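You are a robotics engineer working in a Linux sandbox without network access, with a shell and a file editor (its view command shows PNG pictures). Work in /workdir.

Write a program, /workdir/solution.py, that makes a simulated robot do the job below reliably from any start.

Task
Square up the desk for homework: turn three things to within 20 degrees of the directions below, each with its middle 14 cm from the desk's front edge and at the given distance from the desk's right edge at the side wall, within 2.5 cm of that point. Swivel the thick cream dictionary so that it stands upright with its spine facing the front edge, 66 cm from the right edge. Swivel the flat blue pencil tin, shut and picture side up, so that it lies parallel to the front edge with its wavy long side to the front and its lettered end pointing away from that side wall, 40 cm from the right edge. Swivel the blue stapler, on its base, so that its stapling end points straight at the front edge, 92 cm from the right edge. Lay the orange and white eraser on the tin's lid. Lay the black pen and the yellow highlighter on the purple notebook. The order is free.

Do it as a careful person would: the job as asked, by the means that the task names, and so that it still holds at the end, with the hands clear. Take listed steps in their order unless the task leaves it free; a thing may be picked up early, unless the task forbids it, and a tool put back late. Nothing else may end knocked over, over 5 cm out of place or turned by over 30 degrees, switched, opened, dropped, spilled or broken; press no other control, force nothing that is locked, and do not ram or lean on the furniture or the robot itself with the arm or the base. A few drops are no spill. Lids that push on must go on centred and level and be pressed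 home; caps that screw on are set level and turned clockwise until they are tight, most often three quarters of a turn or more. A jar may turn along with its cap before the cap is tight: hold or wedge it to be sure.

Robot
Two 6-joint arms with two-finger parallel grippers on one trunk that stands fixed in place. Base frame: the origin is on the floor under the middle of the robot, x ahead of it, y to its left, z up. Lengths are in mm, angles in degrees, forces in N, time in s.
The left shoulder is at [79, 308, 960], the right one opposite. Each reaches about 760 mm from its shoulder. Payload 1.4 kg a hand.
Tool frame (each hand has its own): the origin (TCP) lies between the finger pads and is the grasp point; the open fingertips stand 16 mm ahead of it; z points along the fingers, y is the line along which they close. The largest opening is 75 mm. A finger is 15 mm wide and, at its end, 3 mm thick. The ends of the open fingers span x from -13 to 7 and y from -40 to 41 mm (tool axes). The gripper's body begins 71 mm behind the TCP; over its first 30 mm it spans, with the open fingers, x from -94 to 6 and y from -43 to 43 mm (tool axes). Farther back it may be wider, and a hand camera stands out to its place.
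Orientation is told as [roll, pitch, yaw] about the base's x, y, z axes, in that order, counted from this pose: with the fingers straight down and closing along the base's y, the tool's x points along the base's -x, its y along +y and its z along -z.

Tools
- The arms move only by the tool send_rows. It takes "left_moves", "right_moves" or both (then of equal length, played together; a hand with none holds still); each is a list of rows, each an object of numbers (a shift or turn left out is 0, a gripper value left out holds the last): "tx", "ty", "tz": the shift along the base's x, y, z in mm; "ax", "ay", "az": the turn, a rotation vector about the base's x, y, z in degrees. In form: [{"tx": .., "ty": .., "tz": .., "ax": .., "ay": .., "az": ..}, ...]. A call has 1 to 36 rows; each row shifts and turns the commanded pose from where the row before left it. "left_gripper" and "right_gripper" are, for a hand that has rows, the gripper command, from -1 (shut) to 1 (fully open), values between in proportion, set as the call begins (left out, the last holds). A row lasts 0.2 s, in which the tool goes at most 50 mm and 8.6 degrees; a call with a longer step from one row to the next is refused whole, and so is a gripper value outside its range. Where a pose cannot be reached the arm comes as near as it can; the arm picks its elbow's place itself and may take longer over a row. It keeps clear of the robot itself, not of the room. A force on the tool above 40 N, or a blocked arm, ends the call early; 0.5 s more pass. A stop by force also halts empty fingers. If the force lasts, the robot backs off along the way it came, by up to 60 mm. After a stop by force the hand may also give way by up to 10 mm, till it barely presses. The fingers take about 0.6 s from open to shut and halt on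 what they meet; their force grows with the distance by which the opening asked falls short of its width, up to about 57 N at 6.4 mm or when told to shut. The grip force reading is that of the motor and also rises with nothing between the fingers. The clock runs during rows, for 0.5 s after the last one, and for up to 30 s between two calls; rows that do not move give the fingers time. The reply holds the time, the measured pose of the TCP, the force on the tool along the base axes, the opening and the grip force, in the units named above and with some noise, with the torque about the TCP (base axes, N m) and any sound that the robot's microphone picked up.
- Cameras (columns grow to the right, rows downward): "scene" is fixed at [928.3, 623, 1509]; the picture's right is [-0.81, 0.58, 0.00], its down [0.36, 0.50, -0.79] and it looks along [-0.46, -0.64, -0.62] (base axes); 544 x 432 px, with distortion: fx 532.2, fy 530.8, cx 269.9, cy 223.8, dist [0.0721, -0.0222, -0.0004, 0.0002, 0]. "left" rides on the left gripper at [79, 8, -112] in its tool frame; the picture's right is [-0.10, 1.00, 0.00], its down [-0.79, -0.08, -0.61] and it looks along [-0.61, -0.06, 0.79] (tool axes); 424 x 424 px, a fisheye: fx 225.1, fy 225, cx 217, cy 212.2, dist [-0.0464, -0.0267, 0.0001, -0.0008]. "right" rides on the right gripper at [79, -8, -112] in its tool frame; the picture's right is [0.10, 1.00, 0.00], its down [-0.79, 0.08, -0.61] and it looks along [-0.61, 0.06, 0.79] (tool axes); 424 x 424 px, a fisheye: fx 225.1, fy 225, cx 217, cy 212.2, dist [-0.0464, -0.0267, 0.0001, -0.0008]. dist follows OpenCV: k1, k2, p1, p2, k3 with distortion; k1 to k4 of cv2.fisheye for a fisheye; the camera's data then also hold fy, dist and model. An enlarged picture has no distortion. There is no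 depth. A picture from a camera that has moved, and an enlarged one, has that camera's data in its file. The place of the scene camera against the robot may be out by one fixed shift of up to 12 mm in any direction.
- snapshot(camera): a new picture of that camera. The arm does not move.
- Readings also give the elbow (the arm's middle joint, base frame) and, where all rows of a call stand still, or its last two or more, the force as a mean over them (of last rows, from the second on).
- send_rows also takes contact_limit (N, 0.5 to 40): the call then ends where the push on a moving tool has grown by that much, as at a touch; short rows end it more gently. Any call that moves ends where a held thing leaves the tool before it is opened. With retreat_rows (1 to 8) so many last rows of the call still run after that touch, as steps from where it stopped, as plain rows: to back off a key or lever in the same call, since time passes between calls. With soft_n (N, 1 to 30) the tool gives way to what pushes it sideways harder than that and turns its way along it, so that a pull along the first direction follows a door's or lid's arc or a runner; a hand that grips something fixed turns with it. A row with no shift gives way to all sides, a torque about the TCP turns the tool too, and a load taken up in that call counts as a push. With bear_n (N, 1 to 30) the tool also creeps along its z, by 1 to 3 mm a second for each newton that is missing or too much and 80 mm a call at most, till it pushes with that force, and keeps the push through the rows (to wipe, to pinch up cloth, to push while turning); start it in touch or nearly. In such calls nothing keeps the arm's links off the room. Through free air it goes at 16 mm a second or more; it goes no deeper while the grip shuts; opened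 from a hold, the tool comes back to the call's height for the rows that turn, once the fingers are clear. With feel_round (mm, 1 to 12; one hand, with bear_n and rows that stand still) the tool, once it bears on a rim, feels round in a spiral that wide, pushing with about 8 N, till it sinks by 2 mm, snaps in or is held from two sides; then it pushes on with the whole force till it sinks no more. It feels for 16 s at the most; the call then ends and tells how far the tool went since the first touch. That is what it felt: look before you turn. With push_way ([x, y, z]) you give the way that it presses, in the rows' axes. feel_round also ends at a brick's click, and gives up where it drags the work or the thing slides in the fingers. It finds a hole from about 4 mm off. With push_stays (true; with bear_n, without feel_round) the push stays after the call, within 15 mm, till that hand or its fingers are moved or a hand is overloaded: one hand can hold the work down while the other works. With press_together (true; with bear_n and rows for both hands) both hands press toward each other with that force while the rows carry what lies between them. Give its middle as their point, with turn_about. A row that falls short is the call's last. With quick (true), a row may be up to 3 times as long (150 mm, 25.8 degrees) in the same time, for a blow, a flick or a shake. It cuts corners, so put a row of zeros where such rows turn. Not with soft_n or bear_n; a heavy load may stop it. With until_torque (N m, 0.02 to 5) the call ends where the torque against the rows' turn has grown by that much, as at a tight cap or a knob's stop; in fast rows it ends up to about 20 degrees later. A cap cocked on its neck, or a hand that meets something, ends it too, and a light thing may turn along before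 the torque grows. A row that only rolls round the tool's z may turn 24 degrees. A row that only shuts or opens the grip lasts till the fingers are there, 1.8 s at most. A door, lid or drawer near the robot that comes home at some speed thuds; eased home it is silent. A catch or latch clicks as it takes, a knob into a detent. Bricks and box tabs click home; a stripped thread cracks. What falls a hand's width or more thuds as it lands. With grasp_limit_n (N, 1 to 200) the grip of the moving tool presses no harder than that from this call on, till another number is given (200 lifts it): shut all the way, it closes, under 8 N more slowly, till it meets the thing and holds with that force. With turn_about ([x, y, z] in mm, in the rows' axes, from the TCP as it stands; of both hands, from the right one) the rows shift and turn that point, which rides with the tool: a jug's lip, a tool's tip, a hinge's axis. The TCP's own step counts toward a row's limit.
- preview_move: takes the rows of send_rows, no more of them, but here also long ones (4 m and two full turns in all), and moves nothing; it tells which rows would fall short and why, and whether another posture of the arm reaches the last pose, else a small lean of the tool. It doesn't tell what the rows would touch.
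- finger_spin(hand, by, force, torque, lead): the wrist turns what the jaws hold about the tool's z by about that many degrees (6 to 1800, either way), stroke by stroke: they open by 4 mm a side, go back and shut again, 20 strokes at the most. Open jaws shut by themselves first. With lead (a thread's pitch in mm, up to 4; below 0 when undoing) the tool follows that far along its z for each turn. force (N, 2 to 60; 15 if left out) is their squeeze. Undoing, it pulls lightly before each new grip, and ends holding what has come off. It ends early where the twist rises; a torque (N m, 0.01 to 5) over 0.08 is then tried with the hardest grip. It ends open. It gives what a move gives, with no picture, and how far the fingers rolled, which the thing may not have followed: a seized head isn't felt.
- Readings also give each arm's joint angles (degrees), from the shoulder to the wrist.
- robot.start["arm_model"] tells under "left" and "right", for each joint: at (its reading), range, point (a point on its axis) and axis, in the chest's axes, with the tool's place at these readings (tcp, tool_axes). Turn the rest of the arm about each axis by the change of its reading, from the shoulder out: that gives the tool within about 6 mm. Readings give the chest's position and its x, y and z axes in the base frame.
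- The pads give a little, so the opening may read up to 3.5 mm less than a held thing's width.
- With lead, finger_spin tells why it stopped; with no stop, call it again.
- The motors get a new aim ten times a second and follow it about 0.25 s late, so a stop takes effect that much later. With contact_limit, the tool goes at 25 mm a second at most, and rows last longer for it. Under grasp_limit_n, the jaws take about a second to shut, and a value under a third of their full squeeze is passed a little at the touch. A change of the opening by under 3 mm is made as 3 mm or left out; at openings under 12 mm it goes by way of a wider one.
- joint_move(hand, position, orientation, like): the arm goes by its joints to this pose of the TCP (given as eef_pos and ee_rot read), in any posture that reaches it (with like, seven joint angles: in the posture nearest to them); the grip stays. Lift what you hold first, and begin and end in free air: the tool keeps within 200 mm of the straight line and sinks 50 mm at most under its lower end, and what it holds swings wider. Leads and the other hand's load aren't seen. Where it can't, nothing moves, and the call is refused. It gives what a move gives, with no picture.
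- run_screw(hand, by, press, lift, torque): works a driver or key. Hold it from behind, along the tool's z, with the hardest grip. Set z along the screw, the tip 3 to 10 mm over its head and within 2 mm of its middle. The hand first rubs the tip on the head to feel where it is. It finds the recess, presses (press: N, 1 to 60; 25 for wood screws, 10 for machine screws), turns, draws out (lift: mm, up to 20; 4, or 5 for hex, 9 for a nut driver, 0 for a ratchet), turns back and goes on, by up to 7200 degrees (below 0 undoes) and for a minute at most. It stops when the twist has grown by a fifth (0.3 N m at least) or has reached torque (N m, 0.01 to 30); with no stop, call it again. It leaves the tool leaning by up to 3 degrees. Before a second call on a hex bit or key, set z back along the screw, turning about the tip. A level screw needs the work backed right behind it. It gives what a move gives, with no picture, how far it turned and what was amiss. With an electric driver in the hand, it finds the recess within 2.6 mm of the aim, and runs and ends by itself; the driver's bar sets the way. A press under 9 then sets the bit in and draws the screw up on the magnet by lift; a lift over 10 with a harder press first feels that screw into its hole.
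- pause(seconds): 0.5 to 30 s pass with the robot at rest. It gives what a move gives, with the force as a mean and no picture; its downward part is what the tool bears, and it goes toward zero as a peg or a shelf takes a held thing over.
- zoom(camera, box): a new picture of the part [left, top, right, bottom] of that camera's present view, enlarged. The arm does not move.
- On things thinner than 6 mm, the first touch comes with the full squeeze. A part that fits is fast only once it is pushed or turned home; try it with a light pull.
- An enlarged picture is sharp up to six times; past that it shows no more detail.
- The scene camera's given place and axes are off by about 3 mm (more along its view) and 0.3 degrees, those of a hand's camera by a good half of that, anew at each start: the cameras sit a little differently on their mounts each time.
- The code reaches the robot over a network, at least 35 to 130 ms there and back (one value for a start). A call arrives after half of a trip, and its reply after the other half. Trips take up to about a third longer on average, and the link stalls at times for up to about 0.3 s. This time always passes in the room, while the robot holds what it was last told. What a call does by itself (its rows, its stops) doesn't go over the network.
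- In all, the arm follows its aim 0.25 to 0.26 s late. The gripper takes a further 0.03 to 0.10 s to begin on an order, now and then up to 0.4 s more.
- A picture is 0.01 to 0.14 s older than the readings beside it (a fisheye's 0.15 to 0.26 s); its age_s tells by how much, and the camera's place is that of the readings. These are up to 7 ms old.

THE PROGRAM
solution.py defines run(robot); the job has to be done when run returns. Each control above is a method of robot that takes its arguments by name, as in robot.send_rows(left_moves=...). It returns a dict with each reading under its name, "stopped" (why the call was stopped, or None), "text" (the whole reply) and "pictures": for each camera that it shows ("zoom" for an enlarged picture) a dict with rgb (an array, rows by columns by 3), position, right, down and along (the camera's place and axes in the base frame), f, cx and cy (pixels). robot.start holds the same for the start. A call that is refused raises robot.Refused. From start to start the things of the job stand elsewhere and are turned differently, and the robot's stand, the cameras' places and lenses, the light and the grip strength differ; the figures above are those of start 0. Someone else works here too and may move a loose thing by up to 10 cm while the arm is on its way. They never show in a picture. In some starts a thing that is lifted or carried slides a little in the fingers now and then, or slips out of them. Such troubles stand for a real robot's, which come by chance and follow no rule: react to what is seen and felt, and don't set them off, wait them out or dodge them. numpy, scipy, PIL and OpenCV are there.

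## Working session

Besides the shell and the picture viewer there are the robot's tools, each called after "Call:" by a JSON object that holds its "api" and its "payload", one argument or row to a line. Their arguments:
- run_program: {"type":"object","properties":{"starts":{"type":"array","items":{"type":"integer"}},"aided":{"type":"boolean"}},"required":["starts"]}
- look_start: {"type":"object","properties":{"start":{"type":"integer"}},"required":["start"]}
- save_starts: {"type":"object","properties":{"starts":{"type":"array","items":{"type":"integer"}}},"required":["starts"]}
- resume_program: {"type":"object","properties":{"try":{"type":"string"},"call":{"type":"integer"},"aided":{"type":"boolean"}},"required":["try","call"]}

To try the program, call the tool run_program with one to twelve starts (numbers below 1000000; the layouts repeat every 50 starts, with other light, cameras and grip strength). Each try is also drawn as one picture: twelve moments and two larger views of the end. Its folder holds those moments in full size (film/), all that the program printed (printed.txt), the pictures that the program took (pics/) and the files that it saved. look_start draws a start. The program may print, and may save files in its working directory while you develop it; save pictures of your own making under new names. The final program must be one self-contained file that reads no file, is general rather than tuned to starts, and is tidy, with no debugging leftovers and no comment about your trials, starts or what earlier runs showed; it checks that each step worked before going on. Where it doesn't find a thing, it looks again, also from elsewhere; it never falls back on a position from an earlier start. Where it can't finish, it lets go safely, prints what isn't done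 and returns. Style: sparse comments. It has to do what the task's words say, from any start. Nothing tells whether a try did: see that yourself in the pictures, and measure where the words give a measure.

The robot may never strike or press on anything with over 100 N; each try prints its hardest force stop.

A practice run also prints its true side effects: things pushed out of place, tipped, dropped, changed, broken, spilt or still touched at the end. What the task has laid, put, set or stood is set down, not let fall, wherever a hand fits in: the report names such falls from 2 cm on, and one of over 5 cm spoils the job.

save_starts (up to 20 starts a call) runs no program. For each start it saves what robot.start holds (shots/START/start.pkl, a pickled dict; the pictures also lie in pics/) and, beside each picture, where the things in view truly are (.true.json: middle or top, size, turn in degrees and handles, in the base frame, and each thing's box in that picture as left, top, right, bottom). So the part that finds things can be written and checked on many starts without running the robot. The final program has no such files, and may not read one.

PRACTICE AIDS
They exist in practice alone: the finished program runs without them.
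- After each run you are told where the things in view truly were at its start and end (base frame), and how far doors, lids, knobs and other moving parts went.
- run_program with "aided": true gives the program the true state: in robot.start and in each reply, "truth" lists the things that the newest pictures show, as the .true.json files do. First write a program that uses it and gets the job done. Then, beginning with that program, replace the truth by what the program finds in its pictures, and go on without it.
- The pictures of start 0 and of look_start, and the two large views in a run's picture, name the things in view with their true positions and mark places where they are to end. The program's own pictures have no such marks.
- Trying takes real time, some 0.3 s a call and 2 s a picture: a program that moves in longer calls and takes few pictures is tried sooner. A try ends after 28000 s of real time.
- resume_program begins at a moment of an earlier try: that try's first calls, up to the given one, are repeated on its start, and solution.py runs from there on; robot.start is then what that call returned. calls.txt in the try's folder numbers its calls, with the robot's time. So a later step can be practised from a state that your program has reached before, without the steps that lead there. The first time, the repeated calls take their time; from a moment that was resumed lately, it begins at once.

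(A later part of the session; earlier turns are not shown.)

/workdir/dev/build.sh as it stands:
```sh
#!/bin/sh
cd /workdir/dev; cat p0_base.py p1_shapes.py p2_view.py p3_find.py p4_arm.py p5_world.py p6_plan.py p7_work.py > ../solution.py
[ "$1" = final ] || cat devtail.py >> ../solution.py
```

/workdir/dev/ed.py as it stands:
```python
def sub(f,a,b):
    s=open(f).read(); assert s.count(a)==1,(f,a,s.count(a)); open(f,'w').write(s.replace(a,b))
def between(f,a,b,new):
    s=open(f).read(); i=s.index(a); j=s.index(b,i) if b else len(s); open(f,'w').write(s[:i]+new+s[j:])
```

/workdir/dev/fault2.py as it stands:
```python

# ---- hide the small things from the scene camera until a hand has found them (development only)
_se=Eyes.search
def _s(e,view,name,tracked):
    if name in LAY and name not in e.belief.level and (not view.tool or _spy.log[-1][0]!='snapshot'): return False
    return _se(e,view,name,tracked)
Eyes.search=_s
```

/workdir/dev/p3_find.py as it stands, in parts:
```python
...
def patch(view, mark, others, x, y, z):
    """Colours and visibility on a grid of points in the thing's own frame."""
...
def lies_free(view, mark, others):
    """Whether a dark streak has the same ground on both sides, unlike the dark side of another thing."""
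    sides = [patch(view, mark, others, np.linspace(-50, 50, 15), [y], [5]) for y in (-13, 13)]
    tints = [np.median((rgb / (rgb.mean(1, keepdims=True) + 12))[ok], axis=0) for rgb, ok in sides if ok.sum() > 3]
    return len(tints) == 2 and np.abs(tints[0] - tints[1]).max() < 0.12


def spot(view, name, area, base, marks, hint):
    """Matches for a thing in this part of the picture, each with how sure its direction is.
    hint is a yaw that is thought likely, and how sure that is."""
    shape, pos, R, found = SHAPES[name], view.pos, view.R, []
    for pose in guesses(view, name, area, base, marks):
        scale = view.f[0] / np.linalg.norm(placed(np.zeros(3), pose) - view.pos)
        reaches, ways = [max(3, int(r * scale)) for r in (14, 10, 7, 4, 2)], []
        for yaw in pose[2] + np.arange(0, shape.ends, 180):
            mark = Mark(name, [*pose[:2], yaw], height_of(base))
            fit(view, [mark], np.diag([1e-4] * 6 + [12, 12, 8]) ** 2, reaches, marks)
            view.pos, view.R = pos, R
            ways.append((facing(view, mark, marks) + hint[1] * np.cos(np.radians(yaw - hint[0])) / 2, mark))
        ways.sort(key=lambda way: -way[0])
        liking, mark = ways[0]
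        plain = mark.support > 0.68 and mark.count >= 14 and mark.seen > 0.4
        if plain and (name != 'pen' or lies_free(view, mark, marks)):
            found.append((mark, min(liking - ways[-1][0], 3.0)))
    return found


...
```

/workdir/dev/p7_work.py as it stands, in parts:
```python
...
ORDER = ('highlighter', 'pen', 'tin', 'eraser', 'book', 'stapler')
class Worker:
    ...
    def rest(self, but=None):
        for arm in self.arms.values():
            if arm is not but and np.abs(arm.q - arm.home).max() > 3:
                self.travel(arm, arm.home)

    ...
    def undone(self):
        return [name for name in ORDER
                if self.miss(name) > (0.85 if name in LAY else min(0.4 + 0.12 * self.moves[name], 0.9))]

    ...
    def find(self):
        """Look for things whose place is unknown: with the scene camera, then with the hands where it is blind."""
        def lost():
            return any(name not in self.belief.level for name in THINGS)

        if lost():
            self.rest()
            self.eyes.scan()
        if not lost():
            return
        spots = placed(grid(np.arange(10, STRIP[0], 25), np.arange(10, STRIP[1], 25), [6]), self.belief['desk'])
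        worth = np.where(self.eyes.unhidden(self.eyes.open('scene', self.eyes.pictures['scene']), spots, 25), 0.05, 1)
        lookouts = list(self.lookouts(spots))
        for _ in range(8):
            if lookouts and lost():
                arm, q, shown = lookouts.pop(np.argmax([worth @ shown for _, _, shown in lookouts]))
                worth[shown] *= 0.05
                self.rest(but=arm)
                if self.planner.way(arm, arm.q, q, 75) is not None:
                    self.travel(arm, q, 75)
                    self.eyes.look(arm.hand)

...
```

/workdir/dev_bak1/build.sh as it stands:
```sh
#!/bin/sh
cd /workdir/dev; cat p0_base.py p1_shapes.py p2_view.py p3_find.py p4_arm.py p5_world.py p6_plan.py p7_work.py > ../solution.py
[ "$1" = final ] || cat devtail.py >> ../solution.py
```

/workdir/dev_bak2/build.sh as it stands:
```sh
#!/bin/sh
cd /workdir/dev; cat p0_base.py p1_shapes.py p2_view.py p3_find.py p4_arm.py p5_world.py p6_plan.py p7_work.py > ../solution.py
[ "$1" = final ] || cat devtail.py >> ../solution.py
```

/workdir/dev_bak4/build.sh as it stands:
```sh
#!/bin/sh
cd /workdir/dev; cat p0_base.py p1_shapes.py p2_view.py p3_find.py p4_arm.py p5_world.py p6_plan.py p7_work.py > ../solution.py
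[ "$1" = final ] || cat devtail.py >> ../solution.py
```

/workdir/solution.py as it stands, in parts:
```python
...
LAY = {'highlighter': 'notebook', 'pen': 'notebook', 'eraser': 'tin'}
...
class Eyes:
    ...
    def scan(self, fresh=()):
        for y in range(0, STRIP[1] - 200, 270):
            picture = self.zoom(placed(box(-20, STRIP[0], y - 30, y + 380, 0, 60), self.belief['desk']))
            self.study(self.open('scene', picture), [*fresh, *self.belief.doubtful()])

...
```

```bash
cd /workdir/dev && python - <<'E'
from ed import *
sub('p3_find.py','''def spot(view, name''','''def thickness(view, mark, others):
    """The width of a black streak that would take as much light as this one: a lead's is less than a pen's."""
    rgb, ok = patch(view, mark, others, np.linspace(-45, 45, 15), np.arange(-14, 15), [5])
    light = rgb.max(1).reshape(15, -1)[ok.reshape(15, -1).all(1)] + 1
    ground = np.minimum(light[:, :2].mean(1), light[:, -2:].mean(1))
    return np.median((1 - light / ground[:, None]).clip(0).sum(1)) if len(light) else 0.0


def spot(view, name''')
sub('p3_find.py','''        if plain and (name != 'pen' or lies_free(view, mark, marks)):
''','''        if plain and name == 'pen':
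            plain = lies_free(view, mark, marks) and (base or thickness(view, mark, marks) > 5.4)
        if plain:
''')
sub('p7_work.py','''            self.rest()
            self.eyes.scan(ORDER)
''','''            for name in set(self.undone()) & set(LAY):
                self.belief.level.pop(name, None)
            self.rest()
            self.eyes.scan(ORDER)
''')
E
sh build.sh; cat fault2.py >> ../solution.py
```

```text
(no output)
```

Call:
{"api": "run_program", "payload": {
  "starts": [151,154,159,163,171,176],
  "aided": true
}}

```text
start 151: the program ran to its end; ended at 221 s after 127 calls; force stops 0; side effects: none; picture: runs/029_start151/film.png
truly, at the start (base frame, mm): book middle [484.0, 85.0, 887.0], turned -45.0 degrees; desk front strip top [455.0, 90.0, 780.0], turned -90.0 degrees; stapler middle [468.0, 382.0, 796.0], turned -50.0 degrees; highlighter middle [355.0, -269.0, 788.0], turned -100.0 degrees; notebook middle [534.0, -486.0, 786.0], turned 84.0 degrees; blue pencil tin middle [479.0, -182.0, 791.0], turned -40.0 degrees; eraser middle [343.0, -32.0, 786.0], turned -66.0 degrees; pen middle [350.0, -422.0, 785.0], turned -103.0 degrees; highlighter cap middle [346.0, -317.0, 788.0], turned -101.0 degrees; stapler arm middle [469.0, 381.0, 821.0], turned to -0.0 degrees (shut 0.0, open 9.0); pencil tin lid middle [480.0, -180.0, 804.0], turned to -0.0 degrees (shut 0.0, open 130.0)
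truly, at the end (base frame, mm): book middle [450.0, 53.0, 887.0], turned -90.0 degrees; desk front strip top [455.0, 90.0, 780.0], turned -90.0 degrees; stapler middle [462.0, 312.0, 796.0], turned -1.0 degrees; highlighter middle [543.0, -453.0, 801.0], turned -177.0 degrees; notebook middle [534.0, -487.0, 786.0], turned 84.0 degrees; blue pencil tin middle [461.0, -203.0, 791.0], turned -90.0 degrees; eraser middle [462.0, -215.0, 811.0], turned -90.0 degrees; pen middle [527.0, -514.0, 797.0], turned -21.0 degrees; pencil tin lid middle [462.0, -203.0, 804.0], turned to -0.0 degrees (shut 0.0, open 130.0); stapler arm middle [464.0, 312.0, 821.0], turned to -0.0 degrees (shut 0.0, open 9.0); highlighter cap middle [495.0, -448.0, 801.0], turned 175.0 degrees; lead's small plug middle [652.0, 555.0, 788.0], turned 0.0 degrees
truly, parts that move: stapler arm turns from 0 (shut) to 9 (open) degrees: -0 at the start, -0 to -0 on the way, -0 at the end; pencil tin lid turns from 0 (shut) to 130 (open) degrees: -0 at the start, -0 to -0 on the way, -0 at the end; backpack zip pull turns from 0 (shut) to 175 (open) degrees: 25 at the start, 25 to 25 on the way, 25 at the end; top drawer unit drawer slides from 0 (shut) to 445 (open) mm: 0 at the start, 0 to 0 on the way, 0 at the end; dark brown magazine cover turns from 0 (shut) to 180 (open) degrees: -0 at the start, -0 to -0 on the way, -0 at the end; navy magazine cover turns from 0 (shut) to 180 (open) degrees: -0 at the start, -0 to -0 on the way, -0 at the end; thick reading book cover turns from 0 (shut) to 180 (open) degrees: -0 at the start, -0 to -0 on the way, -0 at the end; white basketball magazine cover turns from 0 (shut) to 180 (open) degrees: -0 at the start, -0 to -0 on the way, -0 at the end
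Done.
calls 128 pics 43 cpu 27

start 154: the program ran to its end; ended at 312 s after 159 calls; force stops 0; side effects: none; picture: runs/029_start154/film.png
truly, at the start (base frame, mm): book middle [658.0, 73.0, 887.0], turned -45.0 degrees; desk front strip top [555.0, 140.0, 780.0], turned -90.0 degrees; stapler middle [669.0, 442.0, 796.0], turned -50.0 degrees; highlighter middle [455.0, -219.0, 788.0], turned -100.0 degrees; notebook middle [621.0, -415.0, 786.0], turned 55.0 degrees; blue pencil tin middle [596.0, -114.0, 791.0], turned -40.0 degrees; eraser middle [450.0, 89.0, 786.0], turned -81.0 degrees; pen middle [470.0, -400.0, 785.0], turned -90.0 degrees; highlighter cap middle [446.0, -267.0, 788.0], turned -101.0 degrees; pencil tin lid middle [597.0, -112.0, 804.0], turned to -0.0 degrees (shut 0.0, open 130.0); stapler arm middle [670.0, 441.0, 821.0], turned to -0.0 degrees (shut 0.0, open 9.0)
truly, at the end (base frame, mm): book middle [560.0, 104.0, 887.0], turned -90.0 degrees; desk front strip top [555.0, 140.0, 780.0], turned -90.0 degrees; stapler middle [563.0, 374.0, 796.0], turned 1.0 degrees; highlighter middle [619.0, -439.0, 801.0], turned 156.0 degrees; notebook middle [621.0, -416.0, 786.0], turned 55.0 degrees; blue pencil tin middle [560.0, -152.0, 791.0], turned -90.0 degrees; eraser middle [557.0, -142.0, 811.0], turned 105.0 degrees; pen middle [635.0, -396.0, 798.0], turned -36.0 degrees; pencil tin lid middle [562.0, -151.0, 804.0], turned to -0.0 degrees (shut 0.0, open 130.0); stapler arm middle [564.0, 374.0, 821.0], turned to -0.0 degrees (shut 0.0, open 9.0); highlighter cap middle [573.0, -422.0, 801.0], turned 160.0 degrees
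truly, parts that move: pencil tin lid turns from 0 (shut) to 130 (open) degrees: -0 at the start, -0 to 0.1 on the way, -0 at the end; stapler arm turns from 0 (shut) to 9 (open) degrees: -0 at the start, -0 to -0 on the way, -0 at the end; top drawer unit drawer slides from 0 (shut) to 445 (open) mm: 0 at the start, 0 to 0 on the way, 0 at the end; dark brown magazine cover turns from 0 (shut) to 180 (open) degrees: -0 at the start, -0 to -0 on the way, -0 at the end; backpack zip pull turns from 0 (shut) to 175 (open) degrees: 25 at the start, 25 to 25 on the way, 25 at the end; document case lid turns from 0 (shut) to 175 (open) degrees: -0 at the start, -0 to -0 on the way, -0 at the end; green exercise book cover turns from 0 (shut) to 180 (open) degrees: -0 at the start, -0 to -0 on the way, -0 at the end; navy magazine cover turns from 0 (shut) to 180 (open) degrees: -0 at the start, -0 to -0 on the way, -0 at the end
Interrupted: stopped in row 26 (left hand): the held thing left the tool; the commanded pose is now the measured one
Done.
calls 160 pics 53 cpu 34

start 159: the program ran to its end; ended at 212 s after 117 calls; force stops 0; side effects: none; picture: runs/029_start159/film.png
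truly, at the start (base frame, mm): book middle [517.0, 70.0, 887.0], turned -45.0 degrees; desk front strip top [505.0, 140.0, 780.0], turned -90.0 degrees; stapler middle [443.0, 334.0, 796.0], turned -50.0 degrees; highlighter middle [405.0, -219.0, 788.0], turned -100.0 degrees; notebook middle [565.0, -431.0, 786.0], turned 180.0 degrees; blue pencil tin middle [549.0, -122.0, 791.0], turned -40.0 degrees; eraser middle [399.0, 49.0, 786.0], turned -108.0 degrees; pen middle [437.0, -396.0, 785.0], turned -90.0 degrees; highlighter cap middle [396.0, -267.0, 788.0], turned -101.0 degrees; stapler arm middle [444.0, 333.0, 821.0], turned to -0.0 degrees (shut 0.0, open 9.0); pencil tin lid middle [550.0, -120.0, 804.0], turned to -0.0 degrees (shut 0.0, open 130.0)
truly, at the end (base frame, mm): book middle [511.0, 108.0, 887.0], turned -90.0 degrees; desk front strip top [505.0, 140.0, 780.0], turned -90.0 degrees; stapler middle [514.0, 367.0, 796.0], turned -1.0 degrees; highlighter middle [535.0, -398.0, 801.0], turned -88.0 degrees; notebook middle [565.0, -431.0, 786.0], turned 180.0 degrees; blue pencil tin middle [510.0, -152.0, 791.0], turned -90.0 degrees; eraser middle [509.0, -162.0, 811.0], turned -90.0 degrees; pen middle [588.0, -432.0, 798.0], turned -76.0 degrees; pencil tin lid middle [511.0, -151.0, 804.0], turned to -0.0 degrees (shut 0.0, open 130.0); stapler arm middle [516.0, 367.0, 821.0], turned to -0.0 degrees (shut 0.0, open 9.0); highlighter cap middle [535.0, -446.0, 801.0], turned -89.0 degrees
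truly, parts that move: stapler arm turns from 0 (shut) to 9 (open) degrees: -0 at the start, -0 to -0 on the way, -0 at the end; pencil tin lid turns from 0 (shut) to 130 (open) degrees: -0 at the start, -0 to -0 on the way, -0 at the end; top drawer unit drawer slides from 0 (shut) to 445 (open) mm: 0 at the start, 0 to 0 on the way, 0 at the end; backpack zip pull turns from 0 (shut) to 175 (open) degrees: 25 at the start, 25 to 25 on the way, 25 at the end; dark brown magazine cover turns from 0 (shut) to 180 (open) degrees: -0 at the start, -0 to -0 on the way, -0 at the end; navy magazine cover turns from 0 (shut) to 180 (open) degrees: -0 at the start, -0 to -0 on the way, -0 at the end; thick reading book cover turns from 0 (shut) to 180 (open) degrees: -0 at the start, -0 to -0 on the way, -0 at the end; white basketball magazine cover turns from 0 (shut) to 180 (open) degrees: -0 at the start, -0 to -0 on the way, -0 at the end
Done.
calls 118 pics 42 cpu 28

start 163: the program ran to its end; ended at 246 s after 127 calls; force stops 0; side effects: none; picture: runs/029_start163/film.png
truly, at the start (base frame, mm): book middle [457.0, 253.0, 887.0], turned -45.0 degrees; desk front strip top [505.0, 190.0, 780.0], turned -90.0 degrees; stapler middle [420.0, 450.0, 796.0], turned -50.0 degrees; highlighter middle [405.0, -169.0, 788.0], turned -100.0 degrees; notebook middle [567.0, -350.0, 786.0], turned -3.0 degrees; blue pencil tin middle [529.0, -82.0, 791.0], turned -40.0 degrees; eraser middle [400.0, 51.0, 786.0], turned 172.0 degrees; pen middle [411.0, -346.0, 785.0], turned 74.0 degrees; stapler arm middle [421.0, 449.0, 821.0], turned to -0.0 degrees (shut 0.0, open 9.0); highlighter cap middle [396.0, -217.0, 788.0], turned -101.0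 degrees; pencil tin lid middle [530.0, -80.0, 804.0], turned to -0.0 degrees (shut 0.0, open 130.0)
truly, at the end (base frame, mm): book middle [509.0, 163.0, 887.0], turned -90.0 degrees; desk front strip top [505.0, 190.0, 780.0], turned -90.0 degrees; stapler middle [514.0, 419.0, 796.0], turned 0.0 degrees; highlighter middle [543.0, -343.0, 801.0], turned -89.0 degrees; notebook middle [566.0, -350.0, 786.0], turned -3.0 degrees; blue pencil tin middle [502.0, -105.0, 791.0], turned -90.0 degrees; eraser middle [495.0, -115.0, 811.0], turned -90.0 degrees; pen middle [591.0, -344.0, 798.0], turned 102.0 degrees; stapler arm middle [515.0, 419.0, 821.0], turned to -0.0 degrees (shut 0.0, open 9.0); pencil tin lid middle [504.0, -104.0, 804.0], turned to -0.0 degrees (shut 0.0, open 130.0); highlighter cap middle [541.0, -391.0, 801.0], turned -92.0 degrees
truly, parts that move: stapler arm turns from 0 (shut) to 9 (open) degrees: -0 at the start, -0 to -0 on the way, -0 at the end; pencil tin lid turns from 0 (shut) to 130 (open) degrees: -0 at the start, -0 to 0.1 on the way, -0 at the end; backpack zip pull turns from 0 (shut) to 175 (open) degrees: 25 at the start, 25 to 25 on the way, 25 at the end; top drawer unit drawer slides from 0 (shut) to 445 (open) mm: 0 at the start, 0 to 0 on the way, 0 at the end; dark brown magazine cover turns from 0 (shut) to 180 (open) degrees: -0 at the start, -0 to -0 on the way, -0 at the end; navy magazine cover turns from 0 (shut) to 180 (open) degrees: -0 at the start, -0 to -0 on the way, -0 at the end; thick reading book cover turns from 0 (shut) to 180 (open) degrees: -0 at the start, -0 to -0 on the way, -0 at the end; document case lid turns from 0 (shut) to 175 (open) degrees: -0 at the start, -0 to -0 on the way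, -0 at the end
Done.
calls 128 pics 43 cpu 30

start 171: the program ran to its end; ended at 301 s after 162 calls; force stops 0; side effects: none; picture: runs/029_start171/film.png
truly, at the start (base frame, mm): book middle [578.0, 243.0, 887.0], turned -45.0 degrees; desk front strip top [555.0, 140.0, 780.0], turned -90.0 degrees; stapler middle [479.0, 457.0, 796.0], turned -50.0 degrees; highlighter middle [455.0, -219.0, 788.0], turned -100.0 degrees; notebook middle [648.0, -408.0, 786.0], turned 172.0 degrees; blue pencil tin middle [597.0, -160.0, 791.0], turned -40.0 degrees; eraser middle [498.0, 4.0, 786.0], turned -165.0 degrees; pen middle [476.0, -478.0, 785.0], turned 77.0 degrees; stapler arm middle [480.0, 456.0, 821.0], turned to -0.0 degrees (shut 0.0, open 9.0); highlighter cap middle [446.0, -267.0, 788.0], turned -101.0 degrees; pencil tin lid middle [598.0, -158.0, 804.0], turned to -0.0 degrees (shut 0.0, open 130.0)
truly, at the end (base frame, mm): book middle [557.0, 116.0, 887.0], turned -89.0 degrees; desk front strip top [555.0, 140.0, 780.0], turned -90.0 degrees; stapler middle [558.0, 366.0, 796.0], turned 0.0 degrees; highlighter middle [646.0, -430.0, 801.0], turned 172.0 degrees; notebook middle [648.0, -408.0, 786.0], turned 172.0 degrees; blue pencil tin middle [559.0, -155.0, 791.0], turned -90.0 degrees; eraser middle [564.0, -148.0, 811.0], turned 90.0 degrees; pen middle [637.0, -361.0, 797.0], turned 172.0 degrees; pencil tin lid middle [561.0, -155.0, 804.0], turned to -0.0 degrees (shut 0.0, open 130.0); stapler arm middle [560.0, 366.0, 821.0], turned to -0.0 degrees (shut 0.0, open 9.0); highlighter cap middle [598.0, -424.0, 801.0], turned 172.0 degrees
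truly, parts that move: stapler arm turns from 0 (shut) to 9 (open) degrees: -0 at the start, -0 to -0 on the way, -0 at the end; pencil tin lid turns from 0 (shut) to 130 (open) degrees: -0 at the start, -0 to -0 on the way, -0 at the end; backpack zip pull turns from 0 (shut) to 175 (open) degrees: 25 at the start, 25 to 25 on the way, 25 at the end; top drawer unit drawer slides from 0 (shut) to 445 (open) mm: 0 at the start, 0 to 0 on the way, 0 at the end; thick reading book cover turns from 0 (shut) to 180 (open) degrees: -0 at the start, -0 to -0 on the way, -0 at the end; white basketball magazine cover turns from 0 (shut) to 180 (open) degrees: -0 at the start, -0 to -0 on the way, -0 at the end; dark brown magazine cover turns from 0 (shut) to 180 (open) degrees: -0 at the start, -0 to -0 on the way, -0 at the end; navy magazine cover turns from 0 (shut) to 180 (open) degrees: -0 at the start, -0 to -0 on the way, -0 at the end
Done.
calls 163 pics 54 cpu 30

start 176: the program ran to its end; ended at 260 s after 137 calls; force stops 0; side effects: none; picture: runs/029_start176/film.png
truly, at the start (base frame, mm): book middle [565.0, 183.0, 887.0], turned -45.0 degrees; desk front strip top [505.0, 190.0, 780.0], turned -90.0 degrees; stapler middle [519.0, 506.0, 796.0], turned -50.0 degrees; highlighter middle [405.0, -169.0, 788.0], turned -100.0 degrees; notebook middle [595.0, -366.0, 786.0], turned 91.0 degrees; blue pencil tin middle [529.0, -82.0, 791.0], turned -40.0 degrees; eraser middle [395.0, 150.0, 786.0], turned 141.0 degrees; pen middle [405.0, -411.0, 785.0], turned 96.0 degrees; highlighter cap middle [396.0, -216.0, 788.0], turned -101.0 degrees; stapler arm middle [520.0, 505.0, 821.0], turned to -0.0 degrees (shut 0.0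, open 9.0); pencil tin lid middle [530.0, -80.0, 804.0], turned to -0.0 degrees (shut 0.0, open 130.0)
truly, at the end (base frame, mm): book middle [512.0, 154.0, 887.0], turned -90.0 degrees; desk front strip top [505.0, 190.0, 780.0], turned -90.0 degrees; stapler middle [509.0, 412.0, 796.0], turned -1.0 degrees; highlighter middle [599.0, -338.0, 801.0], turned -144.0 degrees; notebook middle [595.0, -367.0, 786.0], turned 91.0 degrees; blue pencil tin middle [512.0, -103.0, 791.0], turned -90.0 degrees; eraser middle [509.0, -88.0, 811.0], turned 106.0 degrees; pen middle [587.0, -391.0, 798.0], turned -179.0 degrees; stapler arm middle [511.0, 412.0, 821.0], turned to -0.0 degrees (shut 0.0, open 9.0); highlighter cap middle [551.0, -339.0, 801.0], turned 178.0 degrees; pencil tin lid middle [514.0, -102.0, 804.0], turned to -0.0 degrees (shut 0.0, open 130.0)
truly, parts that move: stapler arm turns from 0 (shut) to 9 (open) degrees: -0 at the start, -0 to -0 on the way, -0 at the end; pencil tin lid turns from 0 (shut) to 130 (open) degrees: -0 at the start, -0 to -0 on the way, -0 at the end; backpack zip pull turns from 0 (shut) to 175 (open) degrees: 25 at the start, 25 to 25 on the way, 25 at the end; dark brown magazine cover turns from 0 (shut) to 180 (open) degrees: -0 at the start, -0 to -0 on the way, -0 at the end; thick reading book cover turns from 0 (shut) to 180 (open) degrees: -0 at the start, -0 to -0 on the way, -0 at the end; white basketball magazine cover turns from 0 (shut) to 180 (open) degrees: -0 at the start, -0 to -0 on the way, -0 at the end; navy magazine cover turns from 0 (shut) to 180 (open) degrees: -0 at the start, -0 to -0 on the way, -0 at the end; top drawer unit drawer slides from 0 (shut) to 445 (open) mm: 0 at the start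, 0 to 0 on the way, 0 at the end
Done.
calls 138 pics 47 cpu 29
```

```bash
cd /workdir && sh dev/build.sh final && cp solution.py final_v3.py && wc -l solution.py && awk 'length>120{print FILENAME": "FNR}' solution.py; python -m pyflakes solution.py 2>/dev/null; grep -n "open(\|pickle\|print(\|truth" solution.py; diff final_v2.py solution.py
```

```text
1599 solution.py
668:        """Joint offsets, shift and turn between the readings and the truth."""
847:    def open(self, camera, picture):
962:        seen, gone = self.study(self.open(hand, picture), fresh)
969:            again, gone = self.study(self.open(hand, picture), fresh)
987:        whole = self.open('scene', self.pictures['scene'])
996:        return self.study(self.open('scene', picture), [name])[0]
1001:            self.study(self.open('scene', picture), [*fresh, *self.belief.doubtful()])
1005:        belief, view = self.belief, self.open('scene', self.pictures['scene'])
1012:        whole = self.open('scene', self.pictures['scene'])
1016:            seams.append(wall_line(self.open('scene', picture), front))
1024:        views = [self.open(hand, self.pictures[hand]) for hand in self.arms]
1026:        front = front_edge([self.open('scene', self.pictures['scene']), *views])
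1100:def footprint(name):
1172:        return gaps(spread(footprint(name), places), self.obstacles([name, *self.belief.riders(name)])).min(-1)
1193:        ok = (margin > -6) & (gaps(spread(footprint(name), places), others).min(-1) > 12)
1295:                gap = gaps(spread(footprint(name), places), [(pose, 0, SHAPES[job].body) for pose in ends]).min(-1)
1549:        worth = np.where(self.eyes.unhidden(self.eyes.open('scene', self.eyes.pictures['scene']), spots, 25), 0.05, 1)
1591:                print('Interrupted:', trouble)
1595:        print('Not done: ' + ', '.join(left) if left else 'Done.')
499a500,507
> def thickness(view, mark, others):
>     """The width of a black streak that would take as much light as this one: a lead's is less than a pen's."""
>     rgb, ok = patch(view, mark, others, np.linspace(-45, 45, 15), np.arange(-14, 15), [5])
>     light = rgb.max(1).reshape(15, -1)[ok.reshape(15, -1).all(1)] + 1
>     ground = np.minimum(light[:, :2].mean(1), light[:, -2:].mean(1))
>     return np.median((1 - light / ground[:, None]).clip(0).sum(1)) if len(light) else 0.0
> 
> 
515c523,525
<         if plain and (name != 'pen' or lies_free(view, mark, marks)):
---
>         if plain and name == 'pen':
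>             plain = lies_free(view, mark, marks) and (base or thickness(view, mark, marks) > 5.4)
>         if plain:
962a973,984
>     def unhidden(self, view, points, margin):
>         return view.shows(points) & ~np.any([m.hides(view, points, margin) for m in self.belief.marks()], axis=0)
> 
>     def would_see(self, hand, q, points):
>         """Which points the hand's camera has near and well below it at these joint angles."""
>         view, (p, R) = View(self.pictures[hand], self.gain[hand], self.mount[hand]), self.arms[hand].pose(q)
>         view.R = R @ view.tool[1].T
>         view.pos = p - view.R @ view.tool[0]
>         rays = points - view.pos
>         good = (np.linalg.norm(rays, axis=1) < 400) & (unit(rays) @ UP < -0.65) & (unit(rays) @ view.R[:, 2] > 0.7)
>         return good & self.unhidden(view, points, 10)
> 
1377,1378c1399,1403
<         if short > 7:
<             arm.line(p + (short - 3) * UP, R, free=False)
---
>         # A fingertip beyond the desk's edge must not hang below the top as it closes.
>         tips = relative(arm.balls()[0][:FINGERS:len(FINGER_BALLS)], belief['desk'])
>         overhang = name in LAY and tips[:, 0].min() < 3
>         if overhang or short > 7:
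>             arm.line(p + (short + (2 if overhang else -3)) * UP, R, free=False)
1504a1530,1537
>     def lookouts(self, spots):
>         """Free poses of the arms, each with the spots that the hand's camera sees well from there."""
>         for hand, arm in self.arms.items():
>             q = arm.home + self.planner.rng.uniform(-1, 1, (1500, 6)) * [65, 50, 50, 50, 25, 70]
>             q = q[(slack(q) > 8) & (self.planner.room(arm, q, 75) > 40)]
>             for angles in q[arm.pose(q)[1][:, 2, 2] < -0.6][:150]:
>                 yield arm, angles, self.eyes.would_see(hand, angles, spots)
> 
1506c1539
<         """Look for things whose place is unknown: with the scene camera, then from above the front edge."""
---
>         """Look for things whose place is unknown: with the scene camera, then with the hands where it is blind."""
1513,1516c1546,1554
<         for hand, y in (('right', 480), ('right', 220), ('left', 700), ('left', 1000)):
<             arm = self.arms[hand]
<             q = arm.solve(np.r_[self.belief.on_desk(20, y)[:2], 1050], DOWN)
<             if lost() and slack(q) > 4 and self.planner.room(arm, q, 75) > 10:
---
>         if not lost():
>             return
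>         spots = placed(grid(np.arange(10, STRIP[0], 25), np.arange(10, STRIP[1], 25), [6]), self.belief['desk'])
>         worth = np.where(self.eyes.unhidden(self.eyes.open('scene', self.eyes.pictures['scene']), spots, 25), 0.05, 1)
>         lookouts = list(self.lookouts(spots))
>         for _ in range(8):
>             if lookouts and lost():
>                 arm, q, shown = lookouts.pop(np.argmax([worth @ shown for _, _, shown in lookouts]))
>                 worth[shown] *= 0.05
1518,1519c1556,1558
<                 self.travel(arm, q, 75)
<                 self.eyes.look(hand)
---
>                 if self.planner.way(arm, arm.q, q, 75) is not None:
>                     self.travel(arm, q, 75)
>                     self.eyes.look(arm.hand)
1525a1565,1566
>             for name in set(self.undone()) & set(LAY):
>                 self.belief.level.pop(name, None)
```

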